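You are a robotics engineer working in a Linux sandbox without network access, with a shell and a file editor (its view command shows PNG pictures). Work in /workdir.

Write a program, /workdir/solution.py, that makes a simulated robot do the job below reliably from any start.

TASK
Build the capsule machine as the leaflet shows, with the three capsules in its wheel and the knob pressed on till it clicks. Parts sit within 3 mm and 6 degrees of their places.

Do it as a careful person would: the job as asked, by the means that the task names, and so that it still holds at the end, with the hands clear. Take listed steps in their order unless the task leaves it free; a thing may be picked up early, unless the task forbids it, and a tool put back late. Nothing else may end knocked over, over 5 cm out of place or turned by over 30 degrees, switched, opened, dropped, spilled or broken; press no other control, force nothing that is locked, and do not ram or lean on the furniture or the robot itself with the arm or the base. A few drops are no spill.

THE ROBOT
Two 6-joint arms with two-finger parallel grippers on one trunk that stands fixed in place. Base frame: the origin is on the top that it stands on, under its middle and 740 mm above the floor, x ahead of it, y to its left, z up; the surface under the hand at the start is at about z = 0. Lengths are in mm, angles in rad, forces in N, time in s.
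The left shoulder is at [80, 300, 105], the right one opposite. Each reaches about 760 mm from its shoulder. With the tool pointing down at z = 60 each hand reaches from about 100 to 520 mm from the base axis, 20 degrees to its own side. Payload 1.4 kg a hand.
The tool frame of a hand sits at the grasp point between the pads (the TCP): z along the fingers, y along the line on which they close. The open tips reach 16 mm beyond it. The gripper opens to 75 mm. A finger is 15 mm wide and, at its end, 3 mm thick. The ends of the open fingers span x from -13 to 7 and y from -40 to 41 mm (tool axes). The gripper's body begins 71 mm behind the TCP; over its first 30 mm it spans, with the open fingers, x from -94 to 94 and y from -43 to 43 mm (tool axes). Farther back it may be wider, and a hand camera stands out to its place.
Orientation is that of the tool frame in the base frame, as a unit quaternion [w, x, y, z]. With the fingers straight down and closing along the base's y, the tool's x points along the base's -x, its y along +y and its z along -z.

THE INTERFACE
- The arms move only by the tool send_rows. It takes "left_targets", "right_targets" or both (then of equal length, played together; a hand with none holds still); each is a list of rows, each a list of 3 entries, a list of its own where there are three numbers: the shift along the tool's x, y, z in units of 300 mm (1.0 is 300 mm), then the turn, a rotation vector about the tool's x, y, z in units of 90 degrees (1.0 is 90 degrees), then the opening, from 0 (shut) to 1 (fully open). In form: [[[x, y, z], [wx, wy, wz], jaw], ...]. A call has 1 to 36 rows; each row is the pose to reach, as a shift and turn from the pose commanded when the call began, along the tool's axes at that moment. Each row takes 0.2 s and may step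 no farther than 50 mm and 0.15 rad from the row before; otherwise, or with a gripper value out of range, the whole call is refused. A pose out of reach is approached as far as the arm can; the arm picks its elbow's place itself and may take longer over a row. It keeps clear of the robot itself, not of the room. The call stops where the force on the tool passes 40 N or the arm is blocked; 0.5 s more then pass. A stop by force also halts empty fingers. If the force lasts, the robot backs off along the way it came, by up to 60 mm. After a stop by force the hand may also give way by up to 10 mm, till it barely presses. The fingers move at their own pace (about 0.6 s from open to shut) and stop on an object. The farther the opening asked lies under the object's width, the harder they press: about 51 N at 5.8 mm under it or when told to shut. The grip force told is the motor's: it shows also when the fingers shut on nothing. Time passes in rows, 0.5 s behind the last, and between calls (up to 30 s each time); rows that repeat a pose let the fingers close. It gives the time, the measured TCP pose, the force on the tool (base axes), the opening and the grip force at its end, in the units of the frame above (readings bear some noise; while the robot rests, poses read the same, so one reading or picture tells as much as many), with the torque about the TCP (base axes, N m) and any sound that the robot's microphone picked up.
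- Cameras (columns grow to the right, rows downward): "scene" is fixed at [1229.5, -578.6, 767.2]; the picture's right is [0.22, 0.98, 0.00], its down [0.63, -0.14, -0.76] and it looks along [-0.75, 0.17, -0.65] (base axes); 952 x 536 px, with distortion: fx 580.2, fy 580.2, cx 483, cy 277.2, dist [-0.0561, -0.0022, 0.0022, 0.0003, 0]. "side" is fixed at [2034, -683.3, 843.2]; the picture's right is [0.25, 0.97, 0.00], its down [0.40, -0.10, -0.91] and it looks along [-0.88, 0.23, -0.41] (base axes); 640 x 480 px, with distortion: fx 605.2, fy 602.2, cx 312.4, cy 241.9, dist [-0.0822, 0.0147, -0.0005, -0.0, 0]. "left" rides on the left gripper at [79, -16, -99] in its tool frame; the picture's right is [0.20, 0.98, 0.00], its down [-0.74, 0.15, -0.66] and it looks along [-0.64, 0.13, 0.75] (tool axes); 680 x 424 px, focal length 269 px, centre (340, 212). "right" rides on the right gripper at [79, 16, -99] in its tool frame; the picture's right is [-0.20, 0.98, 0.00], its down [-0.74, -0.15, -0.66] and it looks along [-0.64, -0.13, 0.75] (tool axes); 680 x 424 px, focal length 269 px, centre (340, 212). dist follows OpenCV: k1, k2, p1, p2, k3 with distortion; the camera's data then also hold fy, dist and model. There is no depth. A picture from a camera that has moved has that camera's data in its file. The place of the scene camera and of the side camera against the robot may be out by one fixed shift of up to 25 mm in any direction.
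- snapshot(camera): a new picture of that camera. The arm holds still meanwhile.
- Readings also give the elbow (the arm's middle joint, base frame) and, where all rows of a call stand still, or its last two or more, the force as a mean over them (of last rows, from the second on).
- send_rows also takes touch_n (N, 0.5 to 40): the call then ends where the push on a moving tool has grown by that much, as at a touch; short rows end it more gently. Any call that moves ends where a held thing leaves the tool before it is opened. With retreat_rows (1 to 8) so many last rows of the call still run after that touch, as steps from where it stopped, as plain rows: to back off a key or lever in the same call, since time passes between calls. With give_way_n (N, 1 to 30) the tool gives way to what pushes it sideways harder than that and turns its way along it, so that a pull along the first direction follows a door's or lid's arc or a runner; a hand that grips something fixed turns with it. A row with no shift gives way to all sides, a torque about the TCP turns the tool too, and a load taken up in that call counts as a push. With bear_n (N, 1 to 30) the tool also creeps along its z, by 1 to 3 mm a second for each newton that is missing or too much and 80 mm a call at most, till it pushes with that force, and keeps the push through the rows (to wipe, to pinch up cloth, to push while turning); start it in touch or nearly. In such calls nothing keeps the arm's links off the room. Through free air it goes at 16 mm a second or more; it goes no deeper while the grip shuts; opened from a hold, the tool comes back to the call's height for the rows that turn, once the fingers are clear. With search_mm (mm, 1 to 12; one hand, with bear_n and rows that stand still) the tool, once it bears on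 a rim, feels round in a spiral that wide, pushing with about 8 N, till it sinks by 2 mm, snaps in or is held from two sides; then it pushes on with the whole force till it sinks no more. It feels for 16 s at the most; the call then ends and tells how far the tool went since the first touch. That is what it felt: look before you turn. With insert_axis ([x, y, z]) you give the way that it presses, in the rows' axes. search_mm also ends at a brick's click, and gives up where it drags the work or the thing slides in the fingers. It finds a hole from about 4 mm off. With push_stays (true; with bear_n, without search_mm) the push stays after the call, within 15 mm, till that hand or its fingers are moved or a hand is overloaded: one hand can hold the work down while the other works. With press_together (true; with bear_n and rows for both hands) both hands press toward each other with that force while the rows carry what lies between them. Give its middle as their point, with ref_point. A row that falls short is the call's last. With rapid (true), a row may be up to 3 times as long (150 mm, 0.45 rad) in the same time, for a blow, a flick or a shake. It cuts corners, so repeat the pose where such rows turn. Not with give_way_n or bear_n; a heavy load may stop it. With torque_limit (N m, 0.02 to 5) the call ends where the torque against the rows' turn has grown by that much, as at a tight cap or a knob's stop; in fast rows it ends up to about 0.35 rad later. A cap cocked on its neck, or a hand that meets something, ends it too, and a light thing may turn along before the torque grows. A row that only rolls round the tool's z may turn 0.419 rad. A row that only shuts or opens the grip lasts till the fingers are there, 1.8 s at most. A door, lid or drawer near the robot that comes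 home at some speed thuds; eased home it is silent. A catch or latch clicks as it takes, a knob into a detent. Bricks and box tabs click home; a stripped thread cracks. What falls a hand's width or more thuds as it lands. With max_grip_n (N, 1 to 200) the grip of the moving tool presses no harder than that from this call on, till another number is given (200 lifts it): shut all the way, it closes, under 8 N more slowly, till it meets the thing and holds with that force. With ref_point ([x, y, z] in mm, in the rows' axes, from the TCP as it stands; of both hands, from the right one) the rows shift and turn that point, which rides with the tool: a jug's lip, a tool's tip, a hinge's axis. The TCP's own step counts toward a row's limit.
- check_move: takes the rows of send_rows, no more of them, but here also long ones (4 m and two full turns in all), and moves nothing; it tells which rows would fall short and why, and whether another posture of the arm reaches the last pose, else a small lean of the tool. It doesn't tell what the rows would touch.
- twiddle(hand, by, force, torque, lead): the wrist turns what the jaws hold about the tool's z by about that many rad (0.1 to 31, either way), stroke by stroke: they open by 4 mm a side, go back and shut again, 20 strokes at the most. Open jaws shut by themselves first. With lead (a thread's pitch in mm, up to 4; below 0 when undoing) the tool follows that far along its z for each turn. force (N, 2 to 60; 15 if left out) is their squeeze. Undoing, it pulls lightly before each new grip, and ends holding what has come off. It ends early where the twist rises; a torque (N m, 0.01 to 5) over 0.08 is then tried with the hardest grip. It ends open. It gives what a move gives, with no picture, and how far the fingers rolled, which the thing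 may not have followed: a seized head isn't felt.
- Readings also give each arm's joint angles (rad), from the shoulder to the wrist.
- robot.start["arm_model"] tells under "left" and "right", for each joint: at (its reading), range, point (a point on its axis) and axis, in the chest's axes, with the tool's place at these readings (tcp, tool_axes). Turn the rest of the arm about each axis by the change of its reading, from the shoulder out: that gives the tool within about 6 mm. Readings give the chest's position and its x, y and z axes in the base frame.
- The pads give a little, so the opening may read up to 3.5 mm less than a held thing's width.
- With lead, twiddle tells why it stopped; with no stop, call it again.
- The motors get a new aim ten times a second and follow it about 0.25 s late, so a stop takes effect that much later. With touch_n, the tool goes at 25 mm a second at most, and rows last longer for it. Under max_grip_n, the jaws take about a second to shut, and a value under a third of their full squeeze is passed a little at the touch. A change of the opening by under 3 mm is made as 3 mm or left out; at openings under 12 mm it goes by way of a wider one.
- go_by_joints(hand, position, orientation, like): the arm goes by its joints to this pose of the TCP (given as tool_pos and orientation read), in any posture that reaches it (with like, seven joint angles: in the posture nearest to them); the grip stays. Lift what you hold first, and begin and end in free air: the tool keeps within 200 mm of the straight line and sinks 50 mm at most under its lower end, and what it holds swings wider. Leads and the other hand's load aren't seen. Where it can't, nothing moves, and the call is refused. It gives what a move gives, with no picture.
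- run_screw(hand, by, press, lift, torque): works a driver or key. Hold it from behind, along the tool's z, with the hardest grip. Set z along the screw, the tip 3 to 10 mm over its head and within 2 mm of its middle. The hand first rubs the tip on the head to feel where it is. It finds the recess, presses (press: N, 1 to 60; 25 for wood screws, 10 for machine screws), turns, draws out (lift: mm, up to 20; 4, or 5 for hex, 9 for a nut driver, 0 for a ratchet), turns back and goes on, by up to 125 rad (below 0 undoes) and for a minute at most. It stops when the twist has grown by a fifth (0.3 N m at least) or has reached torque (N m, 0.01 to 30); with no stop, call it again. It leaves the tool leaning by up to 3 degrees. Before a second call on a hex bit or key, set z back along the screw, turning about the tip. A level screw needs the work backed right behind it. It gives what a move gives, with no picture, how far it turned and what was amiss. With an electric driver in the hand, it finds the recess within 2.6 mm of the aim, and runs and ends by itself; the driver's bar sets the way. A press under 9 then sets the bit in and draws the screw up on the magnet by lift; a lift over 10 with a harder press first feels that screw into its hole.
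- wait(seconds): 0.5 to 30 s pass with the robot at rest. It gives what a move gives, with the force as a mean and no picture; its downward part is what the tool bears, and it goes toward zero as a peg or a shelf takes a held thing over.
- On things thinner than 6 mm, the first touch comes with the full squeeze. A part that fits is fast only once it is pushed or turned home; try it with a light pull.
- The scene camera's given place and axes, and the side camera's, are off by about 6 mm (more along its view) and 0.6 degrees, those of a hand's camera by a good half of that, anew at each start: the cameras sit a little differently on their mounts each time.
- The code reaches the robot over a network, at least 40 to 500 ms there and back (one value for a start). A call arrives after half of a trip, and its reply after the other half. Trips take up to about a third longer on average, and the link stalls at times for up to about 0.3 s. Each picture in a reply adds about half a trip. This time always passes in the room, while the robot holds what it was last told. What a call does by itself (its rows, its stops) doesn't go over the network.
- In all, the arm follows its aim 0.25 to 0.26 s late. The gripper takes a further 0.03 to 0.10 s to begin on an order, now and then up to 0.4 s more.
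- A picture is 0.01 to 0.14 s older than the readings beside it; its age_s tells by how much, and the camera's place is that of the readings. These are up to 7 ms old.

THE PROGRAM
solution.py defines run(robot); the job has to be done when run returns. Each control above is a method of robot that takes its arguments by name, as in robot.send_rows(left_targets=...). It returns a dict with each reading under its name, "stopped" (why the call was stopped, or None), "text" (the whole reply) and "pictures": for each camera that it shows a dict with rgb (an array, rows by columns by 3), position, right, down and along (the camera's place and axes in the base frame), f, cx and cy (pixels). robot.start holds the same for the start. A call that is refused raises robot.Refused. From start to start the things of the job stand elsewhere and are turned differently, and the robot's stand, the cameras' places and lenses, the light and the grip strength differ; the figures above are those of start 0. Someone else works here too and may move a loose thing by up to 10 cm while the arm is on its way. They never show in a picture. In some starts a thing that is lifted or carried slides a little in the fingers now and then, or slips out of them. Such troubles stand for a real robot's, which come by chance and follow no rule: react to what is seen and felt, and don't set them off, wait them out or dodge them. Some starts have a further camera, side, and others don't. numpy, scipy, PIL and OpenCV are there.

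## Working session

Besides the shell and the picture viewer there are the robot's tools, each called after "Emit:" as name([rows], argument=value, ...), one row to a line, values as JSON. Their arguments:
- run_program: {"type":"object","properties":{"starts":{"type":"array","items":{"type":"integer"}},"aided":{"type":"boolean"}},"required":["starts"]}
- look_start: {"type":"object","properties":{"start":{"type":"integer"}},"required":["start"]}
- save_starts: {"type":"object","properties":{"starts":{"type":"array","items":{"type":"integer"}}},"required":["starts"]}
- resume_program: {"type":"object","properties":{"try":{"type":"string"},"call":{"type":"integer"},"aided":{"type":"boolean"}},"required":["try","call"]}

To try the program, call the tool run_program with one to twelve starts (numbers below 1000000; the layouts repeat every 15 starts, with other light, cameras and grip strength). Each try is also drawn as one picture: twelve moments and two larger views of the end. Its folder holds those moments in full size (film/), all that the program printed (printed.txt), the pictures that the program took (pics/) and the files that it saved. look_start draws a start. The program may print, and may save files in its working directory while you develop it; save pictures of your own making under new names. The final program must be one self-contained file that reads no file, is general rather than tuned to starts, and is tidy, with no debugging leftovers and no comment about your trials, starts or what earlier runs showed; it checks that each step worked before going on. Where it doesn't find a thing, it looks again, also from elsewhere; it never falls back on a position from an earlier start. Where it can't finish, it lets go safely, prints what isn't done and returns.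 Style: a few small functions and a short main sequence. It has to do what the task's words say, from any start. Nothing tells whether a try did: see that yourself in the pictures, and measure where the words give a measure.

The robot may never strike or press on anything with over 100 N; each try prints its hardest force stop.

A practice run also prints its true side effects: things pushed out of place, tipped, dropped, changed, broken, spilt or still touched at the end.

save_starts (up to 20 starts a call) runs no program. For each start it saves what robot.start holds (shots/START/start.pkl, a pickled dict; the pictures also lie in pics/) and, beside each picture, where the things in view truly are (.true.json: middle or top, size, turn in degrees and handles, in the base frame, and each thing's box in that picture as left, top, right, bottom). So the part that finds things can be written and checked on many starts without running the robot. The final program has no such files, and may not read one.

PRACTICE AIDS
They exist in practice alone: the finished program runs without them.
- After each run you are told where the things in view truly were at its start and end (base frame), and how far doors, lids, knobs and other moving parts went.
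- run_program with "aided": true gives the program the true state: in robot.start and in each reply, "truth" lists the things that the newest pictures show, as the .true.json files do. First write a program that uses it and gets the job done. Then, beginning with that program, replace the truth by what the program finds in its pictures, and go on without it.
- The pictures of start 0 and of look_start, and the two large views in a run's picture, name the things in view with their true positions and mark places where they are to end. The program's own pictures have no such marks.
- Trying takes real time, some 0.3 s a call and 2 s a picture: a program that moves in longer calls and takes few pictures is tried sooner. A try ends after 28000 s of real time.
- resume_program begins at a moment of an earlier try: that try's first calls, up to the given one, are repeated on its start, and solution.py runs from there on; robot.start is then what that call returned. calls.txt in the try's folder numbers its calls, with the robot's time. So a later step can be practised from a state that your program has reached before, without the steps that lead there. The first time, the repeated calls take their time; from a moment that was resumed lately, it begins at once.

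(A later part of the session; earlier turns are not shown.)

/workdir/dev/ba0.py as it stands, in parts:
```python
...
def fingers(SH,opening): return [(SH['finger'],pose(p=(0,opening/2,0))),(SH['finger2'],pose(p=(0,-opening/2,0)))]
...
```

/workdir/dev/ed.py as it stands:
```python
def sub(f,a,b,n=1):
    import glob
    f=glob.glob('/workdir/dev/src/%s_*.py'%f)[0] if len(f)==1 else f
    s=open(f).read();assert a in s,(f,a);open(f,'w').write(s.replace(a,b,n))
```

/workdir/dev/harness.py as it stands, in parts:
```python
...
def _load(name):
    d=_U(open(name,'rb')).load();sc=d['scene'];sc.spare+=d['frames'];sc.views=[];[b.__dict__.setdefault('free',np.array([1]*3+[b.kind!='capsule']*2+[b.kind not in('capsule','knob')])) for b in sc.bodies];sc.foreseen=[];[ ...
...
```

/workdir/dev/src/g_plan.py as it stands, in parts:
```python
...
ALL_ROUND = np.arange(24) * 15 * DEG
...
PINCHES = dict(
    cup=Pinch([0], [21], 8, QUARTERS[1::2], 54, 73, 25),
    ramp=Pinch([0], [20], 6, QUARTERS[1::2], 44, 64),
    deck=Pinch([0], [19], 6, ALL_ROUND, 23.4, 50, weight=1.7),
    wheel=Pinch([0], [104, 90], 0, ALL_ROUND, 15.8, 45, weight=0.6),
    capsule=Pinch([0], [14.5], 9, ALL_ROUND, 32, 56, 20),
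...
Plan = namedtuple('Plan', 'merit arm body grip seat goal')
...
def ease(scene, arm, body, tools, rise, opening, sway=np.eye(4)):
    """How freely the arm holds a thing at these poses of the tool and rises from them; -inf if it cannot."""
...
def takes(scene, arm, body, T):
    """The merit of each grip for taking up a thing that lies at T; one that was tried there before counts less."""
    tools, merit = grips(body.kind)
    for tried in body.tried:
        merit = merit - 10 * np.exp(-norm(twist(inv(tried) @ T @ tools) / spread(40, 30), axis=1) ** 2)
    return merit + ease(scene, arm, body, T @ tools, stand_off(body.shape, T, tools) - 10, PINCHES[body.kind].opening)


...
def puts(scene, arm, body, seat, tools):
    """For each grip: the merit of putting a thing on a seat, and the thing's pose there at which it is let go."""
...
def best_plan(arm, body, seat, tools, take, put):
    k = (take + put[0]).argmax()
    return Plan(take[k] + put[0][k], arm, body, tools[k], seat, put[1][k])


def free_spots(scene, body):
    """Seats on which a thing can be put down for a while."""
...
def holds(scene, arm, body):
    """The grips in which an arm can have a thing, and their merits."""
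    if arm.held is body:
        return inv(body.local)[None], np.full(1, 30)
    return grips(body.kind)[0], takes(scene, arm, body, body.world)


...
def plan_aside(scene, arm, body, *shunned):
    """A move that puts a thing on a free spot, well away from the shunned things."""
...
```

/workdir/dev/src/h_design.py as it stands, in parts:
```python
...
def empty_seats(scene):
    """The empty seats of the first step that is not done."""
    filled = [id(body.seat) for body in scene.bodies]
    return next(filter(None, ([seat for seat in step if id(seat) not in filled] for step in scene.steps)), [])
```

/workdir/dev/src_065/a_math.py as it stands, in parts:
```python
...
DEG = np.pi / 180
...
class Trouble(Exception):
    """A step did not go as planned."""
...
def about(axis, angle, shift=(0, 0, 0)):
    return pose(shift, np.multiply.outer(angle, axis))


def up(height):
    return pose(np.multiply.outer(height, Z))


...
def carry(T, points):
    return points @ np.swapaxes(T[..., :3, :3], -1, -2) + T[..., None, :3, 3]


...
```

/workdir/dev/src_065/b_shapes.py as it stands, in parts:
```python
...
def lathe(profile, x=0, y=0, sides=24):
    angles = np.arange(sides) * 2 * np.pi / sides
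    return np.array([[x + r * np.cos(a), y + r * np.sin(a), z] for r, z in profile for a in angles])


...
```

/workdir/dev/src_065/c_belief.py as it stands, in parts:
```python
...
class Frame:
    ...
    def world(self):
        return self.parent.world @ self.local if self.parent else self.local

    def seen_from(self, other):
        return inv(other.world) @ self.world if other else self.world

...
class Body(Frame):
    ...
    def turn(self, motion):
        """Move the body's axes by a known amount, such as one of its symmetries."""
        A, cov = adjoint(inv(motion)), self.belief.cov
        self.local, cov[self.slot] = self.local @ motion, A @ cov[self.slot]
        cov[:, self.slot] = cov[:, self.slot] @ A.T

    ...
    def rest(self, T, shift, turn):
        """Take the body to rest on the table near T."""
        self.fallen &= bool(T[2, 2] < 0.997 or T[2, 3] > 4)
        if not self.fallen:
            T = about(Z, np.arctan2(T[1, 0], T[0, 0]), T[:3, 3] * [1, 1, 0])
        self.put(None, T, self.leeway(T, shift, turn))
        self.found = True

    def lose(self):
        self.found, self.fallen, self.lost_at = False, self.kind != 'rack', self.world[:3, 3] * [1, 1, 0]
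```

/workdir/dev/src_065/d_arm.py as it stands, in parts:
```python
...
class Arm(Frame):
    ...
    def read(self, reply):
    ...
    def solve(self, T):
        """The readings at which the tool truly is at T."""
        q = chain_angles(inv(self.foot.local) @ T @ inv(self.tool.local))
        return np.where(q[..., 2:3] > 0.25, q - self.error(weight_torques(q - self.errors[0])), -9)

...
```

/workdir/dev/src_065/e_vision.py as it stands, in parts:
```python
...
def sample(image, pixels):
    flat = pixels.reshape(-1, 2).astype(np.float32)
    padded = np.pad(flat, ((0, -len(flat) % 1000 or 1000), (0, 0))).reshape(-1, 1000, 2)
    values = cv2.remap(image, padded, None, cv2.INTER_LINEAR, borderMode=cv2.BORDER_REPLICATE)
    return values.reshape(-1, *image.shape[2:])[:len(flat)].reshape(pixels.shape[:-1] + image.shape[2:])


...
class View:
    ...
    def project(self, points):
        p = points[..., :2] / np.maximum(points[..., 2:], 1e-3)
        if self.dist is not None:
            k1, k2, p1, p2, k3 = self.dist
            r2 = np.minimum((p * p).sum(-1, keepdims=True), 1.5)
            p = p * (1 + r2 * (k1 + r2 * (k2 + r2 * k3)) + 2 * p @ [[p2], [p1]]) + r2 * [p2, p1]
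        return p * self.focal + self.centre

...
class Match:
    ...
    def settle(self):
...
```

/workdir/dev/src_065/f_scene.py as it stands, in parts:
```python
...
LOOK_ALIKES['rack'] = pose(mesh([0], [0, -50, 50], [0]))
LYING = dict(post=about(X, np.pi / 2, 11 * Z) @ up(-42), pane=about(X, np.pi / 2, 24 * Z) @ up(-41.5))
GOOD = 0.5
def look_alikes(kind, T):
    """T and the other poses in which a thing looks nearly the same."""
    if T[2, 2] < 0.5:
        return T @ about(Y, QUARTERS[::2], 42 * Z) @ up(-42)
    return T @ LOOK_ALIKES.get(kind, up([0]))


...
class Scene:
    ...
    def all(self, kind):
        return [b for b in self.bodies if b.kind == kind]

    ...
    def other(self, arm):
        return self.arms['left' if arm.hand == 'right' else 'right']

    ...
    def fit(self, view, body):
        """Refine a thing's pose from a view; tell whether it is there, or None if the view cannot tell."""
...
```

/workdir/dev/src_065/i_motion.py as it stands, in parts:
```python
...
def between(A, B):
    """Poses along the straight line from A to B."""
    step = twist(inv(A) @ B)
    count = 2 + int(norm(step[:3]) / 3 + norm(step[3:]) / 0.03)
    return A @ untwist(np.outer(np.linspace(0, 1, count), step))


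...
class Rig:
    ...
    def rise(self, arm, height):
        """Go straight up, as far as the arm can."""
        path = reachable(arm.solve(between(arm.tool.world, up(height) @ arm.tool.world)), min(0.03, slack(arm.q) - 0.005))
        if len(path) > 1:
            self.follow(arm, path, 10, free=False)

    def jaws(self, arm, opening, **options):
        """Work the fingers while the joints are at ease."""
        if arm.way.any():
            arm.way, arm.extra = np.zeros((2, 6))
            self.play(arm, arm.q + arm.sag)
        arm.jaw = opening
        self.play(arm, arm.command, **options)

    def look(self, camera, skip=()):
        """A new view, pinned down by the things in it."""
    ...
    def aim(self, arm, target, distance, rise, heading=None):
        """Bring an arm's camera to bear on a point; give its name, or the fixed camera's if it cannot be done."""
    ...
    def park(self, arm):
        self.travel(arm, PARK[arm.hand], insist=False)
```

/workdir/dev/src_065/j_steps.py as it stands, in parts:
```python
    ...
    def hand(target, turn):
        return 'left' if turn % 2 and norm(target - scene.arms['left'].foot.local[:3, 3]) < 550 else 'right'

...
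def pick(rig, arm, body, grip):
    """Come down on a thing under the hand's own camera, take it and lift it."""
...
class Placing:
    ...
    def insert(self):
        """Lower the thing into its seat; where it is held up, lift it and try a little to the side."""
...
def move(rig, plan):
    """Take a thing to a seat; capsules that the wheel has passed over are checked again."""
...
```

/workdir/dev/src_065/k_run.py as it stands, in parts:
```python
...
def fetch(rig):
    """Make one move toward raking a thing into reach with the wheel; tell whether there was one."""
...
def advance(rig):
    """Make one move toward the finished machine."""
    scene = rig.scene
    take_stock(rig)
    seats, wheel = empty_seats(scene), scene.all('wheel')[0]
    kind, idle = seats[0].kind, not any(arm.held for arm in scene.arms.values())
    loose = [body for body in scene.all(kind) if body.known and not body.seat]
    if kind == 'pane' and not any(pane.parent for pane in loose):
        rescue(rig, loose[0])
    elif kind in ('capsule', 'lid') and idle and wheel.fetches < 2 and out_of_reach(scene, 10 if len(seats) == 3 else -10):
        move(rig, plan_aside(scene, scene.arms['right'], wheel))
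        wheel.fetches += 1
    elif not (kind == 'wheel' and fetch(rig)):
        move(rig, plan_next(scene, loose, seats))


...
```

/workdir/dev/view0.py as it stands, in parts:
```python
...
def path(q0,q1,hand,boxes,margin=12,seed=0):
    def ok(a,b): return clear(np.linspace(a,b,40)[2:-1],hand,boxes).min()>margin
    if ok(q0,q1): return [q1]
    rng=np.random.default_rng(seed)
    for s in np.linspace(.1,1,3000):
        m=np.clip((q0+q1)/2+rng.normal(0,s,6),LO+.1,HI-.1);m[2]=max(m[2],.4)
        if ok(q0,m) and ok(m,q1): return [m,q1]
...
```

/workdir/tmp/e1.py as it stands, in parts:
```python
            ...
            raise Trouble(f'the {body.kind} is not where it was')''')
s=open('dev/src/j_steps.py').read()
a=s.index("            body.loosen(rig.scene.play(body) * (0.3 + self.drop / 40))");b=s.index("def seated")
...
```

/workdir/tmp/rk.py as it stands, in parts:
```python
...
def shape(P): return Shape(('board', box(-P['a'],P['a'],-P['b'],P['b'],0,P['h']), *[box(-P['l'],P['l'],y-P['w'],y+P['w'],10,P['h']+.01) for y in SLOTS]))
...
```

View /workdir/runs/067_start296/film.png

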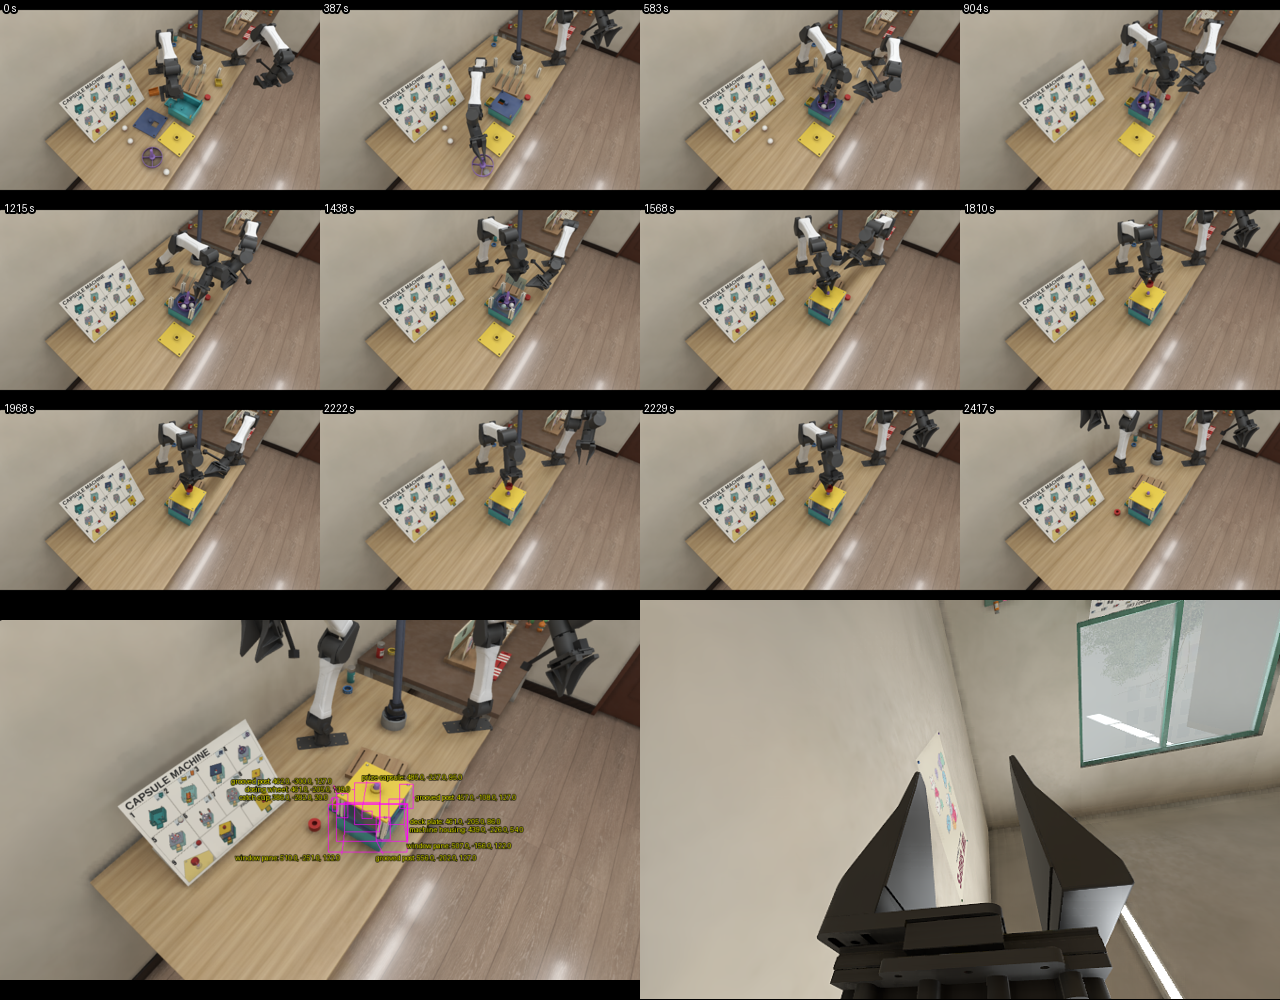

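```bash
cd /workdir && cp solution.py dev/solution_067.py && cp -r dev/src dev/src_067 && cat dev/src/i_motion.py; sed -n 1,175p dev/src/e_vision.py; python dev/pm.py 067_start296 3 0.75 1284 1303 1316 1322 1326 1339; ls -d runs/*start242; ls runs/*start242/pics | grep png | sort -n | tail -330 | head -60 | sed 's/.png//;s/_right/r/;s/_left/l/;s/_scene/s/' | tr '\n' ' '
```

```text
# ---------------------------------------------------------------- moving and looking

def between(A, B):
    """Poses along the straight line from A to B."""
    step = twist(inv(A) @ B)
    count = 2 + int(norm(step[:3]) / 3 + norm(step[3:]) / 0.03)
    return A @ untwist(np.outer(np.linspace(0, 1, count), step))


def reachable(path, margin):
    """The first stretch of a path, as far as the joints keep within their ranges."""
    return path[np.cumprod(slack(path) > margin) > 0]


def paced(commands, step):
    """Rows along a path of joint angles, at most `step` mm apart and slower at both ends."""
    moves = norm(np.diff(chain(commands)[:, 6, :3, 3], axis=0), axis=1)
    effort = np.r_[0, np.cumsum(np.maximum(moves / step, np.abs(np.diff(commands, axis=0)).sum(1) / 0.13) + 1e-9)]
    count = int(effort[-1]) + 1
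    speeds = np.r_[0.5, np.ones(count), 0.6, 0.3, 0.1] if count > 5 else np.ones(count)
    marks = np.cumsum(speeds) / speeds.sum() * effort[-1]
    return np.stack([np.interp(marks, effort, column) for column in commands.T], 1)


class Rig:
    """Drives the soft arms to where they truly should be, and takes the pictures."""

    def __init__(self, robot):
        self.robot, self.scene, self.clicks = robot, Scene(robot.start), 0
        for arm in self.scene.arms.values():
            self.anchor(arm)

    def call(self, tool, **arguments):
        try:
            reply = getattr(self.robot, tool)(**arguments)
        except self.robot.Refused as refusal:
            raise Trouble(f'{tool} was refused: {refusal}') from refusal
        for arm in self.scene.arms.values():
            arm.read(reply)
        self.clicks += len(re.findall('heard:.*(?:snap|click)', reply['text']))
        return reply

    def anchor(self, arm):
        """Command the pose that the arm is in, so that rows have a known origin."""
        q, s = arm.q + arm.sag, arm.side
        T = arm.home @ chain(q)[6]
        arm.command, arm.way = q, np.zeros(6)
        with contextlib.suppress(Trouble):
            self.call('go_by_joints', hand=arm.hand, position=T[:3, 3].tolist(),
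                      orientation=np.roll(Rotation.from_matrix(T[:3, :3]).as_quat(), 1).tolist(),
                      like=[float(a) for a in (s * q[0], q[1], 0, q[2], q[3], s * q[4] + np.pi / 2, s * q[5])])

    def play(self, arm, commands, step=30, **options):
        """Run through commanded joint angles."""
        commands = paced(np.vstack([arm.command, commands]), step)
        for part in np.array_split(commands, 1 + len(commands) // 25):
            moves = twist(inv(chain(arm.command)[6]) @ chain(part)[:, 6]) / np.repeat([300, np.pi / 2], 3)
            rows = [[move[:3].tolist(), move[3:].tolist(), arm.jaw / 75] for move in moves]
            reply = self.call('send_rows', **{arm.hand + '_targets': rows}, **options)
            arm.command = part[-1]
            if arm.held and ('left the tool' in reply['text'] or arm.opening < 0.4 * PINCHES[arm.held.kind].width):
                arm.held.lose()
                arm.held = None
                self.anchor(arm)
                raise Trouble(f'the {arm.hand} hand has lost its load')
            if reply['stopped'] or 'out of reach' in reply['text']:
                self.anchor(arm)
            if reply['stopped']:
                raise Trouble(f'the {arm.hand} arm was stopped: {reply["stopped"]}')

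    def follow(self, arm, path, step=30, free=True, push=0):
        """Bring the joints along a path, through free air or in touch with something."""
        if slack(path).min() < min(slack(arm.q), 0) - 0.02:
            raise Trouble(f'out of reach for the {arm.hand} arm')
        start = arm.q
        self.play(arm, arm.commands(path, push), step)
        short = norm(twist(inv(arm.tool.world) @ arm.links(path[-1])[6]) / spread(22, 7))
        if free and (short > 1 or short > 0.15 and norm(arm.force) > 16):
            self.anchor(arm)
            raise Trouble(f'the {arm.hand} arm is held up')
        if free:
            arm.learn(start, path[-1])

    def lift_clear(self, arm):
        """Bring the hand and its load out from between other things, straight up if the arm can."""
        skip = [self.scene.other(arm)]
        heights = np.arange(0, 140, 5)
        column = reachable(arm.solve(up(heights) @ arm.tool.world), min(0.03, slack(arm.q) - 0.005))
        if len(column):
            gap = clearance(self.scene, arm, column, skip=skip, load=arm.held)
            if gap[0] < (12 if arm.held else 4) and gap.max() > gap[0] + 2:
                self.rise(arm, heights[(gap > min(13, gap.max() - 1)).argmax()] + 5)
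        if (0 if arm.held else -15) < clearance(self.scene, arm, arm.q, skip=skip, load=arm.held) < 8:
            self.follow(arm, way_out(self.scene, arm), 10, free=False)

    def travel(self, arm, q, insist=True):
        """Go to a posture by a clear way; the other arm makes room if it must."""
        arm.claims = []
        if np.abs(q - arm.q).max() > 0.02:
            self.lift_clear(arm)
            try:
                path = route(self.scene, arm, q)
            except Trouble:
                if not insist:
                    raise
                self.park(self.scene.other(arm))
                path = route(self.scene, arm, q)
            self.follow(arm, path, 36)

    def approach(self, arm, T, height):
        """Go to a pose in the clear above T, at least this high if possible, and keep the space down to T free."""
        scene, other = self.scene, self.scene.other(arm)
        column = reachable(arm.solve(up(np.arange(0, height + 80, 4)) @ T), 0.01)
        if len(column) < 2:
            raise Trouble(f'out of reach for the {arm.hand} arm')
        gap = clearance(scene, arm, column, skip=[other], load=arm.held)
        clear = (gap > min(13, gap.max() - 2)) & (np.arange(len(column)) >= min(height / 4, len(column) - 1))
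        ends = column[[0, clear.argmax() if clear.any() else -1]]
        other.claims = []
        if (clearance(scene, arm, ends, load=arm.held) < np.minimum(
                clearance(scene, arm, ends, skip=[other], load=arm.held), 12)).any():
            self.park(other)
        self.travel(arm, ends[1])
        arm.claims = list(ends)

    def glide(self, arm, T, step=12, free=True):
        self.follow(arm, arm.solve(between(arm.tool.world, T)), step, free)

    def settle(self, arm, T, tolerance=0.6):
        for _ in range(5):
            off = twist(inv(arm.tool.world) @ T)
            if norm(off * [1, 1, 1, 50, 50, 50]) < tolerance:
                break
            self.glide(arm, T)

    def rise(self, arm, height):
        """Go straight up, as far as the arm can."""
        path = reachable(arm.solve(between(arm.tool.world, up(height) @ arm.tool.world)), min(0.03, slack(arm.q) - 0.005))
        if len(path) > 1:
            self.follow(arm, path, 10, free=False)

    def jaws(self, arm, opening, **options):
        """Work the fingers while the joints are at ease."""
        if arm.way.any():
            arm.way, arm.extra = np.zeros((2, 6))
            self.play(arm, arm.q + arm.sag)
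        arm.jaw = opening
        self.play(arm, arm.command, **options)

    def look(self, camera, skip=()):
        """A new view, pinned down by the things in it."""
        scene = self.scene
        view = scene.new_view(camera, self.robot.snapshot(camera=camera)['pictures'][camera])
        if camera in scene.arms and not scene.arms[camera].held:
            scene.fit_fingers(view, scene.arms[camera])
        scene.settle_view(view, skip)
        return view

    def sees(self, camera, *bodies):
        """Fit things in a new view; tell whether the last of them shows."""
        view = self.look(camera, bodies)
        return [self.scene.fit(view, body) for body in bodies][-1]

    def aim(self, arm, target, distance, rise, heading=None):
        """Bring an arm's camera to bear on a point; give its name, or the fixed camera's if it cannot be done."""
        self.lift_clear(arm)
        try:
            path = route(self.scene, arm, viewpoint(self.scene, arm, target, distance, rise * DEG, heading))
        except Trouble:
            return 'scene'
        arm.claims = []
        self.follow(arm, path, 36)
        return arm.hand

    def park(self, arm):
        self.travel(arm, PARK[arm.hand], insist=False)


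# ---------------------------------------------------------------- pictures

WOOD = np.array([0.14, -0.27])
HUES = dict(teal=(186, 28, 0.25), blue=(118, 26, 0.1), purple=(56, 26, 0.2), yellow=(-81, 13, 0.5),
            orange=(-56, 15, 0.41), red=(-5, 24, 0.42), pink=(10, 28, 0.17))
PALE = dict(ivory=(0.21, 1.1), snow=(0.1, 1.16))


def soft_step(value):
    return np.clip(value + 0.5, 0, 1)


def likeness(tone, colour):
    """How much tones (log red/green, log blue/green, brightness) look like a colour, from 0 to 1."""
    a, b, bright = np.moveaxis(tone, -1, 0)
    strength = np.hypot(a, b)
    if colour in PALE:
        most, least = PALE[colour]
        return soft_step((most - strength) / (0.35 * most)) * soft_step((bright - least) / 0.2)
    if colour == 'white':
        return np.maximum(likeness(tone, 'snow'), likeness(tone, 'pink') * soft_step((bright - 0.75) / 0.2))
    if colour == 'dark':
        return soft_step((0.62 - bright) / 0.15)
    if colour == 'glass':
        green = soft_step((0.1 - np.abs(a + 0.02)) / 0.04) * soft_step((0.09 - np.abs(b + 0.18)) / 0.04)
        return np.maximum(green, 0.55 * soft_step((0.88 - bright) / 0.1))
    hue, width, least = HUES[colour]
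    off = np.abs((np.arctan2(b, a) / DEG - hue + 180) % 360 - 180)
    return soft_step((width - off) / 8) * soft_step((strength - least) / (0.3 * least))


def grooved_metal(tone):
    """Where a picture is paler or much darker than its surroundings, as on the posts' faces and in their grooves."""
    tone = tone.copy()
    tone[..., 2] /= cv2.medianBlur(np.clip(100 * tone[..., 2], 60, 255).astype(np.uint8), 51) / 100
    return cv2.dilate(np.maximum(likeness(tone, 'ivory'), likeness(tone, 'dark')), np.ones((3, 3)))


def sample(image, pixels):
    flat = pixels.reshape(-1, 2).astype(np.float32)
    padded = np.pad(flat, ((0, -len(flat) % 1000 or 1000), (0, 0))).reshape(-1, 1000, 2)
    values = cv2.remap(image, padded, None, cv2.INTER_LINEAR, borderMode=cv2.BORDER_REPLICATE)
    return values.reshape(-1, *image.shape[2:])[:len(flat)].reshape(pixels.shape[:-1] + image.shape[2:])


def camera_pose(picture):
    axes = np.array([picture['right'], picture['down'], picture['along']]).T
    return pose(picture['position'], Rotation.from_matrix(axes).as_rotvec())


class View:
    """A picture, the frame it was taken from, and the parts of the robot that stood in it."""

    def __init__(self, camera, picture, frame, arms):
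        self.camera, self.frame, self.dist = camera, frame, picture.get('dist')
        self.focal = np.array([picture['f'], picture.get('fy', picture['f'])])
        self.centre = np.array([picture['cx'], picture['cy']]) - 0.5
        self.size = np.array(picture['rgb'].shape[1::-1])
        rgb = picture['rgb'].astype(np.float32)
        log = np.log(cv2.GaussianBlur(rgb, (0, 0), 0.8) + 8)
        self.tone = np.dstack([log[..., 0] - log[..., 1], log[..., 2] - log[..., 1], np.exp(log.mean(2)) - 8])
        self.overexposed = rgb[..., 0] > 251
        self.tone[self.overexposed, 0] += 0.1
        mix = np.array([[1 / 3, 1 / 3, 1 / 3], [1.2, -1.2, 0], [0, -1.2, 1.2]], np.float32)
        self.contrast = cv2.transform(cv2.GaussianBlur(rgb, (0, 0), 0.6), mix)
        self.grain = float(np.median(norm(self.contrast[::5, 1:] - self.contrast[::5, :-1], axis=2)))
        self.hands, self.balls = [], []
        for arm in arms:
            self.hands += [(f.shape, f.seen_from(frame)) for f in arm.fingers]
            self.hands.append((SHAPES['palm'], arm.tool.seen_from(frame)))
            centres, radii = arm.outline()
            centres = carry(inv(frame.world), centres)
            own = norm(arm.eye.seen_from(frame)[:3, 3]) < 10
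            count = LINKS + (0 if own else len(PALM_BALLS))
            self.balls.append(np.c_[centres, radii + 2][:count])
        self.balls = np.vstack(self.balls)

    def covered(self, things):
        """A mask of what these things and the robot cover in the picture."""
        hulls = [carry(T, s.corners) for shape, T in things + self.hands for s in shape.blocks]
        hulls += [ball[:3] + lathe([(ball[3], 0)], sides=12) for ball in self.balls]
        mask = np.zeros(self.size[::-1], np.uint8)
        for points in hulls:
            if points[:, 2].min() > 5:
                pixels = np.clip(np.rint(self.project(points)), -3000, 3000).astype(np.int32)
                cv2.fillConvexPoly(mask, cv2.convexHull(pixels), 1)
        return cv2.dilate(mask, np.ones((3, 3), np.uint8))

    def balance(self, things, levels):
        """Take out the colour cast and the exposure, going by the bare table in this and earlier pictures."""
        top = carry(inv(self.frame.world), table_grid(12))
        pixels = self.project(top[self.shows(top)])
        wood = sample(self.tone, pixels)[sample(self.covered(things), pixels) == 0]
        if len(wood) > 500:
            guesses = wood[::len(wood) // 100, :2]
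            support = (cdist(guesses, wood[:, :2]) < 0.05).sum(1) * np.exp(-8 * norm(guesses - WOOD, axis=1) ** 2)
            usual = np.median(levels, 0)[:2] if len(levels) > 2 else guesses[support.argmax()]
            wood = wood[norm(wood[:, :2] - usual, axis=1) < 0.11]
        if len(wood) > 500:
            levels.append(np.median(wood, 0))
        level = np.median(levels or [np.r_[WOOD, 135]], 0)
        self.tone -= np.r_[level[:2] - WOOD, 0].astype(np.float32)
        self.tone[..., 2] /= levels[-1][2] if len(wood) > 500 else level[2]
        red, blue, _ = self.tone[self.overexposed].T
        self.tone[self.overexposed, 0] = np.maximum(red, np.clip(-blue / 2, 0, WOOD[0]))

    def project(self, points):
        p = points[..., :2] / np.maximum(points[..., 2:], 1e-3)
        if self.dist is not None:
            k1, k2, p1, p2, k3 = self.dist
            r2 = np.minimum((p * p).sum(-1, keepdims=True), 1.5)
            p = p * (1 + r2 * (k1 + r2 * (k2 + r2 * k3)) + 2 * p @ [[p2], [p1]]) + r2 * [p2, p1]
        return p * self.focal + self.centre

    def shows(self, points):
        pixels = self.project(points)
        return (points[..., 2] > 20) & ((pixels > 3) & (pixels < self.size - 4)).all(-1)

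    def cast(self, rays, scene):
        """Depth, normal and colour of the first opaque thing along each ray."""
        along = rays @ self.balls[:, :3].T
        inside = self.balls[:, 3] ** 2 - (self.balls[:, :3] ** 2).sum(1) + along ** 2
        depth = np.where((inside > 0) & (along > 0), along - np.sqrt(np.abs(inside)), np.inf).min(1)
        normal, colour = np.zeros_like(rays), np.full(len(rays), None)
        for shape, T in scene:
            origin, local = -T[:3, 3] @ T[:3, :3], rays @ T[:3, :3]
            if shape.colour == 'glass' or not len(rays_near(origin, local, shape.bounds)):
                continue
            for solid in shape.solids:
                k = rays_near(origin, local, solid)
                if len(k):
                    t, n = solid.cast(origin, local[k])
                    first = t < depth[k]
                    depth[k[first]], normal[k[first]] = t[first], n[first] @ T[:3, :3].T
                    colour[k[first]] = solid.colour
        return depth, normal, colour

    def outline(self, targets, others, count=500):
        """Visible edge points of the targets, with their normals in the picture and the colours on both sides."""
        rows = []
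        for shape, T in targets:
            e = shape.edges
            pitch = max(norm(T[:3, 3]), 100) / self.focal[0] * (2.5 if shape.radius > 30 else 1.6)
            e = e[np.arange(len(e)) * 0.618034 % 1 < e[:, 12] / pitch]
            points, turned = carry(T, e[:, :3]), e[:, 3:12].reshape(-1, 3, 3) @ T[:3, :3].T
            facing = np.einsum('nij,nj->ni', turned, unit(points))
            crease = ((e[:, 6:9] * e[:, 9:12]).sum(1) < 0.87) & (shape.colour != 'glass')
            keep = self.shows(points) & (np.abs(facing[:, 0]) < 0.96) & (crease | (facing[:, 1] * facing[:, 2] < 0))
            inward = np.sign(np.cross(turned[:, 0], points) @ carry(T, shape.bounds.middle[None])[0])
            rows.append(np.c_[points, turned[:, 0] * np.where(inward < 0, 1, -1)[:, None],
                              np.full(len(e), shape.colour == 'glass')][keep])
        rows = np.vstack(rows)
        rows = rows[np.arange(len(rows)) * 0.414214 % 1 < count / max(len(rows), 1)]
        points, glass = rows[:, :3], rows[:, 6] > 0
        normals = unit(self.project(points + 0.1 * rows[:, 3:6]) - self.project(points))[:, ::-1] * [1, -1]
        aside = np.c_[normals, np.zeros(len(points))] * 1.2 / self.focal[0] * points[:, 2:]
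        hits = self.cast(unit(np.vstack([points, points - aside, points + aside])), targets + others)
        depth, normal, colour = (np.reshape(h, (3, len(points)) + h.shape[1:]) for h in hits)
        beyond = np.minimum(depth, 1e5) - norm(points, axis=1)
        touch = 8 * points[:, 2] / self.focal[0] + 1
        real = (colour[1] != colour[2]) | ((normal[1] * normal[2]).sum(1) < 0.85) | (np.ptp(beyond[1:], axis=0) > 2 * touch)
        keep = (beyond[0] > -0.4) & (beyond[1:].min(0) > -touch) & (glass | real & (beyond[1:].min(0) < touch))
        keep &= glass | ~(behind_glass(points, targets) & np.isin(colour[1:].astype(str), [*HUES, 'white']).any(0))
        upward = self.frame.world[2, :3]
        colour[(normal @ upward > 0.9) & (unit(points) @ upward > -0.5)] = 'glare'
        return points[keep], normals[keep], np.where(glass, [['glass'], [None]], colour[1:]).T[keep]

    def edge_profiles(self, points, normals, colours, reach, mercy):
        """Along each normal, in half pixels: the strength and the exact place of the edges there."""
        t = np.arange(-2 * reach - 4, 2 * reach + 5, dtype=np.float32) / 2
        line = self.project(points)[:, None] + normals[:, None] * t[:, None]
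        rows = [sample(self.contrast, line + k * normals[:, None, ::-1] * [1, -1]) for k in (-1.2, 0, 1.2)]
        across = norm(np.gradient(sum(rows) / 3, axis=1), axis=2) * 2
runs/061_start242
688r 689s 695r 697r 699r 701r 705r 708s 711s 712r 713l 716r 717l 727r 728l 733r 734s 741r 744r 748r 753r 757r 761s 764s 765r 766l 772r 773l 776r 777l 788r 789l 794r 795s 802r 804r 806r 808r 812r 815s 819s 820r 821l 827r 828l 840r 841l 846r 847s 855r 857r 859r 861r 865r 868r 870r 875r 883r 889r 890s 
```

View /workdir/tmp/a.png

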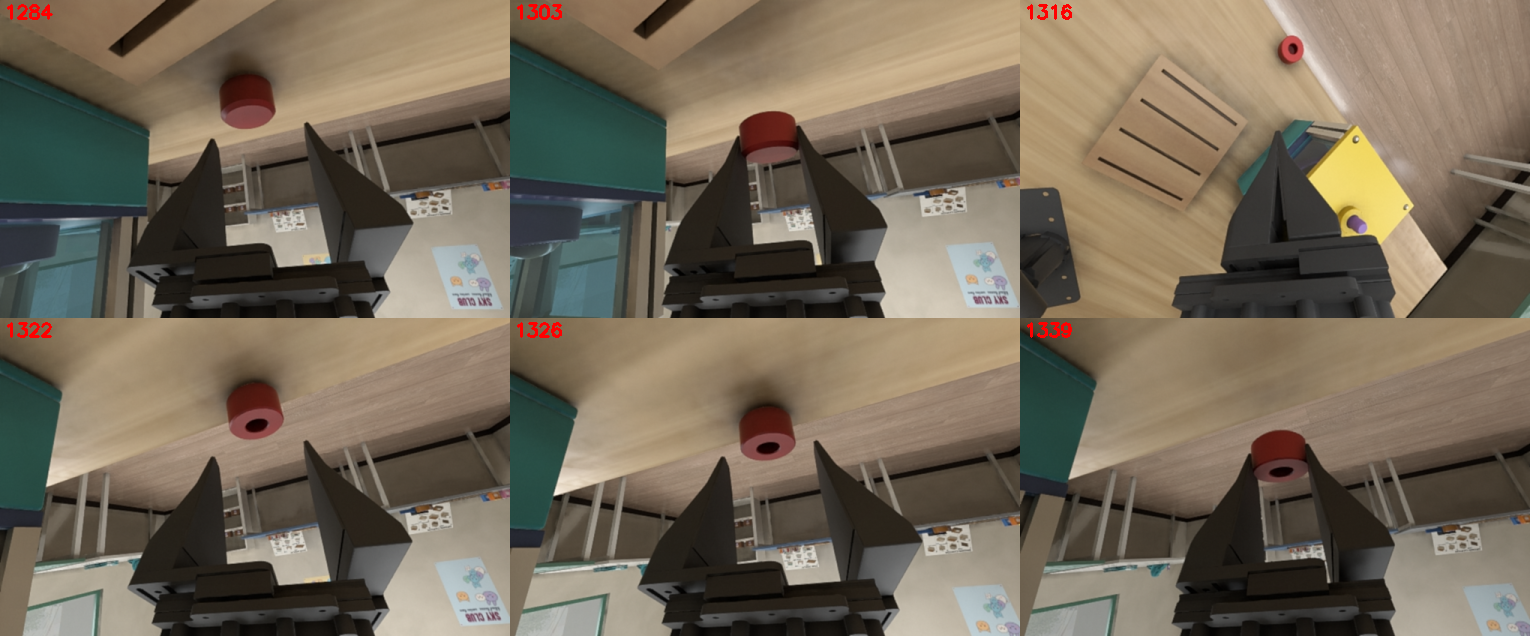

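```bash
cd /workdir && cat dev/src/a_math.py; sed -n 175,290p dev/src/e_vision.py
```

```text
"""Builds the capsule machine of the leaflet.

Every part has a shape model that is fitted to the edges in the pictures. One Kalman filter joins
these fits and learns the errors of the arms and cameras. The right arm does the work and the left
one holds its camera beside it. Lengths are in mm, angles in rad, forces in N.
"""
import contextlib
import functools
import itertools
import re
from collections import namedtuple

import cv2
import numpy as np
from numpy.linalg import inv, norm
from scipy.spatial import ConvexHull
from scipy.optimize import linear_sum_assignment
from scipy.spatial.distance import cdist
from scipy.spatial.transform import Rotation

cv2.setNumThreads(1)
RANDOM = np.random.default_rng(0)
X, Y, Z = np.eye(3)
DEG = np.pi / 180
QUARTERS = np.arange(4) * np.pi / 2
CORNERS = [(-1, -1), (1, -1), (1, 1), (-1, 1)]


class Trouble(Exception):
    """A step did not go as planned."""


# ---------------------------------------------------------------- rigid motions

def pose(shift=(0, 0, 0), turn=(0, 0, 0)):
    """4 x 4 poses from shifts and rotation vectors, one or many."""
    shift, turn = np.asarray(shift, float), np.asarray(turn, float)
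    T = np.zeros(np.broadcast_shapes(shift.shape, turn.shape)[:-1] + (4, 4))
    T[..., :3, :3] = Rotation.from_rotvec(turn.reshape(-1, 3)).as_matrix().reshape(turn.shape + (3,))
    T[..., :3, 3] = shift
    T[..., 3, 3] = 1
    return T


def about(axis, angle, shift=(0, 0, 0)):
    return pose(shift, np.multiply.outer(angle, axis))


def up(height):
    return pose(np.multiply.outer(height, Z))


def twist(T):
    """Shift and rotation vector of poses, as rows of six."""
    turn = Rotation.from_matrix(T[..., :3, :3].reshape(-1, 3, 3)).as_rotvec()
    return np.concatenate([T[..., :3, 3], turn.reshape(T.shape[:-2] + (3,))], -1)


def untwist(v):
    return pose(v[..., :3], v[..., 3:])


def adjoint(T):
    A = np.zeros((6, 6))
    A[:3, :3] = A[3:, 3:] = T[:3, :3]
    A[:3, 3:] = np.cross(T[:3, 3], T[:3, :3].T).T
    return A


def carry(T, points):
    return points @ np.swapaxes(T[..., :3, :3], -1, -2) + T[..., None, :3, 3]


def unit(v):
    return v / np.maximum(norm(v, axis=-1, keepdims=True), 1e-9)


def spread(shift, turn):
    """Standard deviations of a twist."""
    return np.r_[np.broadcast_to(shift, 3), np.broadcast_to(turn, 3) * DEG]


def mesh(*axes):
    return np.stack(np.meshgrid(*axes, indexing='ij'), -1).reshape(-1, len(axes)).astype(float)


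def evolve(cost, guesses, sigma, rounds, size, enough=-np.inf):
    """Random search for the lowest cost, from a few first guesses."""
    costs = cost(guesses)
    for scale in np.geomspace(1, 0.12, rounds):
        if costs.min() < enough:
            break
        best = np.argsort(costs)[:size // 8]
        steps = RANDOM.normal(size=(size,) + guesses.shape[1:]) * sigma * scale
        fresh = guesses[RANDOM.choice(best, size)] + steps * (RANDOM.random(steps.shape) < 0.6)
        guesses, costs = np.concatenate([guesses[best], fresh]), np.r_[costs[best], cost(fresh)]
    return guesses[costs.argmin()]
        across = norm(np.gradient(sum(rows) / 3, axis=1), axis=2) * 2
        sideways = norm(rows[2] - rows[0], axis=2) / 2.4
        strength = np.maximum(across - self.grain, 0) / (across + 4 + self.grain)
        strength *= across ** 2 / (across ** 2 + 2 * sideways ** 2 + 0.1)
        tone = sample(self.tone, line)
        for colour in set(colours.ravel()) & {*HUES, 'dark', 'snow'}:
            k = np.nonzero((colours == colour).any(1))[0]
            like = likeness(tone[k], colour)
            for side, shift in enumerate((3, -3)):
                beside = np.roll(like, shift, 1)
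                strength[k] *= np.select([colours[k, side, None] == name for name in (colour, 'glare')],
                                         [mercy + (1 - mercy) * beside, 1], 1 - 0.7 * beside)
        shaded = (colours == 'shade') @ [1, -1]
        rising = (np.roll(tone[..., 2], -2, 1) - np.roll(tone[..., 2], 2, 1)) * shaded[:, None]
        strength *= np.where(shaded[:, None], np.clip(rising / 0.08, 0.05, 1), 1)
        k = np.nonzero(colours[:, 0] == 'glass')[0]
        tinges = np.array([tone[k, :, 0], np.abs(tone[k, :, 0] + 0.1) + 0.4 * np.abs(tone[k, :, 1] + 0.08)])
        fading = (np.roll(tinges, -3, 2) - np.roll(tinges, 3, 2)).max(0)
        strength[k] = np.sqrt(strength[k]) * np.clip((fading - 0.01) / 0.045, 0.04, 1)
        before, after = np.roll(across, 1, 1), np.roll(across, -1, 1)
        strength *= (across >= before) & (across > after) & (np.abs(t) <= reach)
        place = t + np.clip(0.25 * (before - after) / np.minimum(before - 2 * across + after, -1e-6), -0.25, 0.25)
        return strength.astype(np.float32), place.astype(np.float32)


def rays_near(origin, rays, solid):
    to = solid.middle - origin
    return np.nonzero(to @ to - (rays @ to) ** 2 < solid.half @ solid.half + 0.1)[0]


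def behind_glass(points, things):
    """Which points are seen through a pane, and so not in their own colours."""
    return np.any([shape.solids[0].cast(inv(T)[:3, 3], unit(points) @ T[:3, :3])[0] < norm(points, axis=1) - 2
                   for shape, T in things if shape.colour == 'glass'], 0)


class Match:
    """Fits a rigid group of shapes to the edges of a view, from a pose and its covariance."""
    STRAY = 0.1

    def __init__(self, view, group, others, T, doubt):
        self.view, self.group, self.others, self.start = view, group, others, T
        self.mercy = 0.3 if norm(T[:3, 3]) < 300 else 0.1
        values, vectors = np.linalg.eigh(doubt * 1.5 + np.diag(spread(0.1, 0.05) ** 2))
        self.root = vectors * np.sqrt(np.abs(values))
        self.guess, self.quality, self.count, self.score = np.zeros(6), 0, 0, -np.inf
        for wide in (True, False):
            if not self.linearise(wide):
                return
            self.search() if wide else self.settle()

    @property
    def doubtful(self):
        return self.count >= 20 and (self.quality < 0.62 or self.surprise > 4.5)

    def linearise(self, wide):
        view = self.view
        self.pose = T = self.start @ untwist(self.root @ self.guess)
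        points, normals, colours = view.outline([(s, T @ L) for s, L in self.group], self.others, 350 if wide else 700)
        self.count = len(points)
        if self.count < 12:
            return False
        pixels = view.project(points)
        slope = np.stack([((view.project(points + 0.01 * a) - pixels) * normals).sum(1) * 100 for a in T[:3, :3].T], 1)
        self.slopes = np.c_[slope, np.cross(carry(inv(T), points), slope)]
        self.J = self.slopes @ self.root
        self.blur = np.quantile(norm(self.J, axis=1), 0.8)
        self.reach = int(np.clip(2.5 * self.blur + 3, 4, 60)) if wide else 5
        self.strength, self.place = view.edge_profiles(points, normals, colours, self.reach, self.mercy)
        self.weight = min(1, 60 / self.count)
        return True

    def attraction(self, guesses, width):
        """For each guess and edge point: how well an edge agrees, and how far off it lies."""
        kernel = np.exp(-0.5 * (np.arange(-int(6 * width), int(6 * width) + 1) / 2 / width) ** 2)[None]
        shift = (guesses - self.guess) @ self.J.T
        cell = np.clip(np.rint(2 * shift).astype(int) + 2 * self.reach + 4, 0, 4 * self.reach + 8)
        mass, moment = (cv2.filter2D(m, -1, kernel, borderType=cv2.BORDER_CONSTANT)[np.arange(self.count), cell]
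                        for m in (self.strength, self.strength * self.place))
        mass = np.maximum(mass, 1e-4)
        return mass, moment / mass - shift

    def scores(self, guesses, width):
        mass = np.minimum(self.attraction(guesses, width)[0], 1)
        return self.weight * np.log1p(mass / self.STRAY).sum(1) - 0.5 * (guesses ** 2).sum(1)

    def improve(self, guesses, width):
        mass, off = self.attraction(guesses, width)
        weights = mass / (mass + 3 * self.STRAY) * self.weight / (0.6 * width) ** 2
        normal = (self.J.T * weights[:, None]) @ self.J + np.eye(6)
        return guesses + np.linalg.solve(normal, ((weights * off) @ self.J - guesses)[..., None])[..., 0]

    def search(self):
        width = np.clip(0.25 * self.blur, 1.2, 6)
        guesses = RANDOM.normal(size=(int(np.clip(150 * self.blur, 100, 1500)), 6))
        guesses[0] = 0
        guesses = guesses[np.argsort(-self.scores(guesses, width))[:int(np.clip(6 * self.blur, 6, 40))]]
        for w in np.geomspace(width, 1, 8):
            guesses = self.improve(guesses, w)
        self.guess = guesses[self.scores(guesses, 1).argmax()]

    def settle(self):
        guess = self.guess[None]
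        for width in (1.5, 1.2, 1, 0.8, 0.7, 0.7):
            guess = self.improve(guess, width)
        (mass,), (off,) = self.attraction(guess, 0.7)
        weights = mass / (mass + 3 * self.STRAY) * self.weight / 0.5 ** 2
        self.pose = self.start @ untwist(self.root @ guess[0])
        self.information = (self.slopes.T * weights) @ self.slopes
        self.pull = self.slopes.T @ (weights * off)
        self.quality = np.mean(mass / (mass + self.STRAY))
        self.surprise = norm(guess)
        self.score = self.quality - 0.004 * self.surprise ** 2
```

```bash
cd /workdir && python - <<'E'
import sys;sys.path.insert(0,'dev')
from ed import sub
sub('f',"pane=about(X, np.pi / 2, 24 * Z) @ up(-41.5))","pane=about(X, np.pi / 2, 24 * Z) @ up(-41.5),\n             knob=about(X, np.pi / 2, 19.3 * Z) @ up(-11))")
sub('f',"    if T[2, 2] < 0.5:\n        return T @ about(Y","    if T[2, 2] < 0.5 and kind != 'knob':\n        return T @ about(Y")
open('dev/src/g_plan.py','a').write('''

def plan_swing(scene, arm, knob):
    """A grip on the knob, and the two poses at table height between which the hand can swing it by a quarter turn."""
    tilts = about(Y, np.pi - np.linspace(48, -38, 5) * DEG) @ up(-PINCHES['knob'].pad)
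    swings = about(Z, ALL_ROUND, knob.world[:3, 3] * [1, 1, 0])[:, None] @ tilts
    merit = ease(scene, arm, knob, up(13) @ swings, 45, PINCHES['knob'].opening).min(1)
    ends = swings[merit.argmax(), [0, -1]]
    return Plan(merit.max(), arm, knob, inv(knob.world) @ up(13) @ ends[0], None, ends)
''')
open('dev/src/j_steps.py','a').write('''

def overturned(rig, arm, knob):
    """Whether the knob lies on its side or shows its dark hole."""
    rig.park(rig.scene.other(arm))
    view = rig.look(rig.aim(arm, knob.world[:3, 3], 190, 50), [knob])
    rig.scene.fit(view, knob)
    rings = carry(knob.seen_from(view.frame), lathe([(r, knob.shape.height) for r in (4, 13)]))
    hole, face = np.median(sample(view.tone, view.project(rings))[:, 2].reshape(2, -1), 1)
    return knob.world[2, 2] < 0.5 or hole < 0.7 * face


def turn_over(rig, arm, knob, grip, first, last):
    """Turn the knob over in two swings of the hand; between them it rests on its side, caged by the fingers."""
    pick(rig, arm, knob, grip)
    arm.held = None
    knob.lose()
    try:
        for height, T, opening in ((50, last, 0), (22, last, 52), (19, first, 0), (50, first, 0), (50, last, 0)):
            rig.settle(arm, up(height) @ T, 1.5)
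            rig.jaws(arm, opening)
        rig.settle(arm, up(14) @ last, 1.5)
    finally:
        rig.jaws(arm, PINCHES['knob'].opening)
    rig.rise(arm, 60)


def set_right(rig, knob):
    """Make one move toward standing a fallen knob on its hole again; tell whether one was needed."""
    scene = rig.scene
    arm = max(scene.arms.values(), key=lambda a: takes(scene, a, knob, knob.world).max())
    if knob.lost_at is None or knob.parent or not overturned(rig, arm, knob):
        return False
    plan = plan_swing(scene, arm, knob)
    if knob.world[2, 2] < 0.5 or plan.merit < 10:
        move(rig, plan_aside(scene, arm, knob, knob, scene.housing))
    else:
        turn_over(rig, arm, knob, plan.grip, *plan.goal)
    return True
''')
sub('k',"elif not (kind == 'wheel' and fetch(rig)):","elif not (kind == 'wheel' and fetch(rig) or kind == 'knob' and set_right(rig, loose[0])):")
E
cat > tmp/t11.py <<'E'
exec(open('/workdir/dev/lib.py').read())
import re as _re
for run in sys.argv[1:]:
    f=max(glob.glob('runs/%s/c*.pkl'%run),key=lambda f:int(_re.findall(r'c(\d+).pkl',f)[0]))
    sc=_load(f)['scene'];knob=sc.all('knob')[0]
    if empty_seats(sc)[0].kind!='knob' or knob.parent: continue
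    s=run
    for k in range(4):
        arm=max(sc.arms.values(),key=lambda a:takes(sc,a,knob,knob.world).max());p=plan_swing(sc,arm,knob)
        s+=' | %s %s %.0f'%(knob.world[:2,3].round(),arm.hand[0],p.merit)
        if np.isfinite(p.merit): s+=' dq %.2f'%np.abs(np.diff(arm.solve(between(*(up(20)@p.goal))),axis=0)).max()
        a=plan_aside(sc,arm,knob,knob,sc.housing);knob.rest(a.goal,1,1)
    print(s,flush=True)
E
timeout 40 python tmp/t11.py $(ls runs/*/c1[0-9][0-9][0-9].pkl | cut -d/ -f2 | uniq | tail -14)
```

```text
040_start219 | [223. 101.] r -inf | [328.  -8.] r 1 dq 0.03 | [ 417. -131.] r -inf | [328.  -8.] r 1 dq 0.03
040_start221 | [387. -25.] r -inf | [221.  61.] r -inf | [363.  -8.] r -inf | [221.  61.] r -inf
040_start223 | [376. -50.] r -inf | [274.  44.] r -0 dq 0.03 | [399. -79.] r -inf | [274.  44.] r -0 dq 0.03
040_start224 | [ 514. -129.] r -inf | [381. -61.] r -inf | [221.  61.] r 11 dq 0.03 | [381. -61.] r -inf
040_start226 | [178.  26.] r 23 dq 0.03 | [345. -26.] r 20 dq 0.03 | [221.  61.] r 11 dq 0.03 | [345. -26.] r 20 dq 0.03
```

```bash
cd /workdir && python - <<'E'
import sys;sys.path.insert(0,'dev')
from ed import sub
s=open('dev/src/g_plan.py').read();s=s[:s.index('def plan_swing')]+'''def plan_swing(scene, arm, knob, T):
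    """A grip on the knob at T, and the two poses at table height between which the hand can swing it."""
    tilts = about(Y, np.pi - np.linspace(48, -36, 5) * DEG) @ up(-PINCHES['knob'].pad)
    swings = about(Z, ALL_ROUND, T[:3, 3] * [1, 1, 0])[:, None] @ tilts
    merit = ease(scene, arm, knob, up(13) @ swings, 45, PINCHES['knob'].opening).min(1)
    ends = swings[merit.argmax(), [0, -1]]
    return Plan(merit.max(), arm, knob, inv(T) @ up(13) @ ends[0], None, ends)


def plan_room(scene, arm, knob):
    """A move that lays the knob flat on a spot with room to swing it."""
    tools, take = holds(scene, arm, knob)
    plans = [best_plan(arm, knob, spot, tools, take, puts(scene, arm, knob, spot, tools)) for spot in free_spots(scene, knob)]
    plans = [plan for plan in plans if np.isfinite(plan.merit)]
    if not plans:
        raise Trouble('no place to set the knob down')
    return max(plans, key=lambda plan: 0.3 * plan.merit + plan_swing(scene, arm, knob, plan.goal).merit)
'''
open('dev/src/g_plan.py','w').write(s)
sub('j',"plan = plan_swing(scene, arm, knob)\n","plan = plan_swing(scene, arm, knob, knob.world)\n")
sub('j',"move(rig, plan_aside(scene, arm, knob, knob, scene.housing))","move(rig, plan_room(scene, arm, knob))")
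E
sed -i 's/p=plan_swing(sc,arm,knob)/p=plan_swing(sc,arm,knob,knob.world)/;s/a=plan_aside(sc,arm,knob,knob,sc.housing)/t=time.time();a=plan_room(sc,arm,knob);s+=" (%.0f %.1fs)"%(a.merit,time.time()-t)/;s/range(4)/range(2)/' tmp/t11.py
timeout 50 python tmp/t11.py $(ls runs/*/c1[0-9][0-9][0-9].pkl | cut -d/ -f2 | uniq | tail -18)
```

```text
040_start219 | [223. 101.] r -inf (54 2.4s) | [328.  -8.] r 1 dq 0.03 (54 2.5s)
040_start221 | [387. -25.] r -inf (54 2.4s) | [292.  62.] r -0 dq 0.03 (54 2.4s)
040_start223 | [376. -50.] r -inf (53 2.4s) | [274.  44.] r 3 dq 0.03 (54 2.3s)
040_start224 | [ 514. -129.] r -inf (53 2.4s) | [221.  61.] r 15 dq 0.03 (54 2.4s)
040_start226 | [178.  26.] r 23 dq 0.03 (54 2.7s) | [221.  -9.] r 21 dq 0.03 (54 2.7s)
040_start234 | [221. 103.] r -inf (54 2.5s) | [292.  62.] r 1 dq 0.03 (54 2.3s)
```

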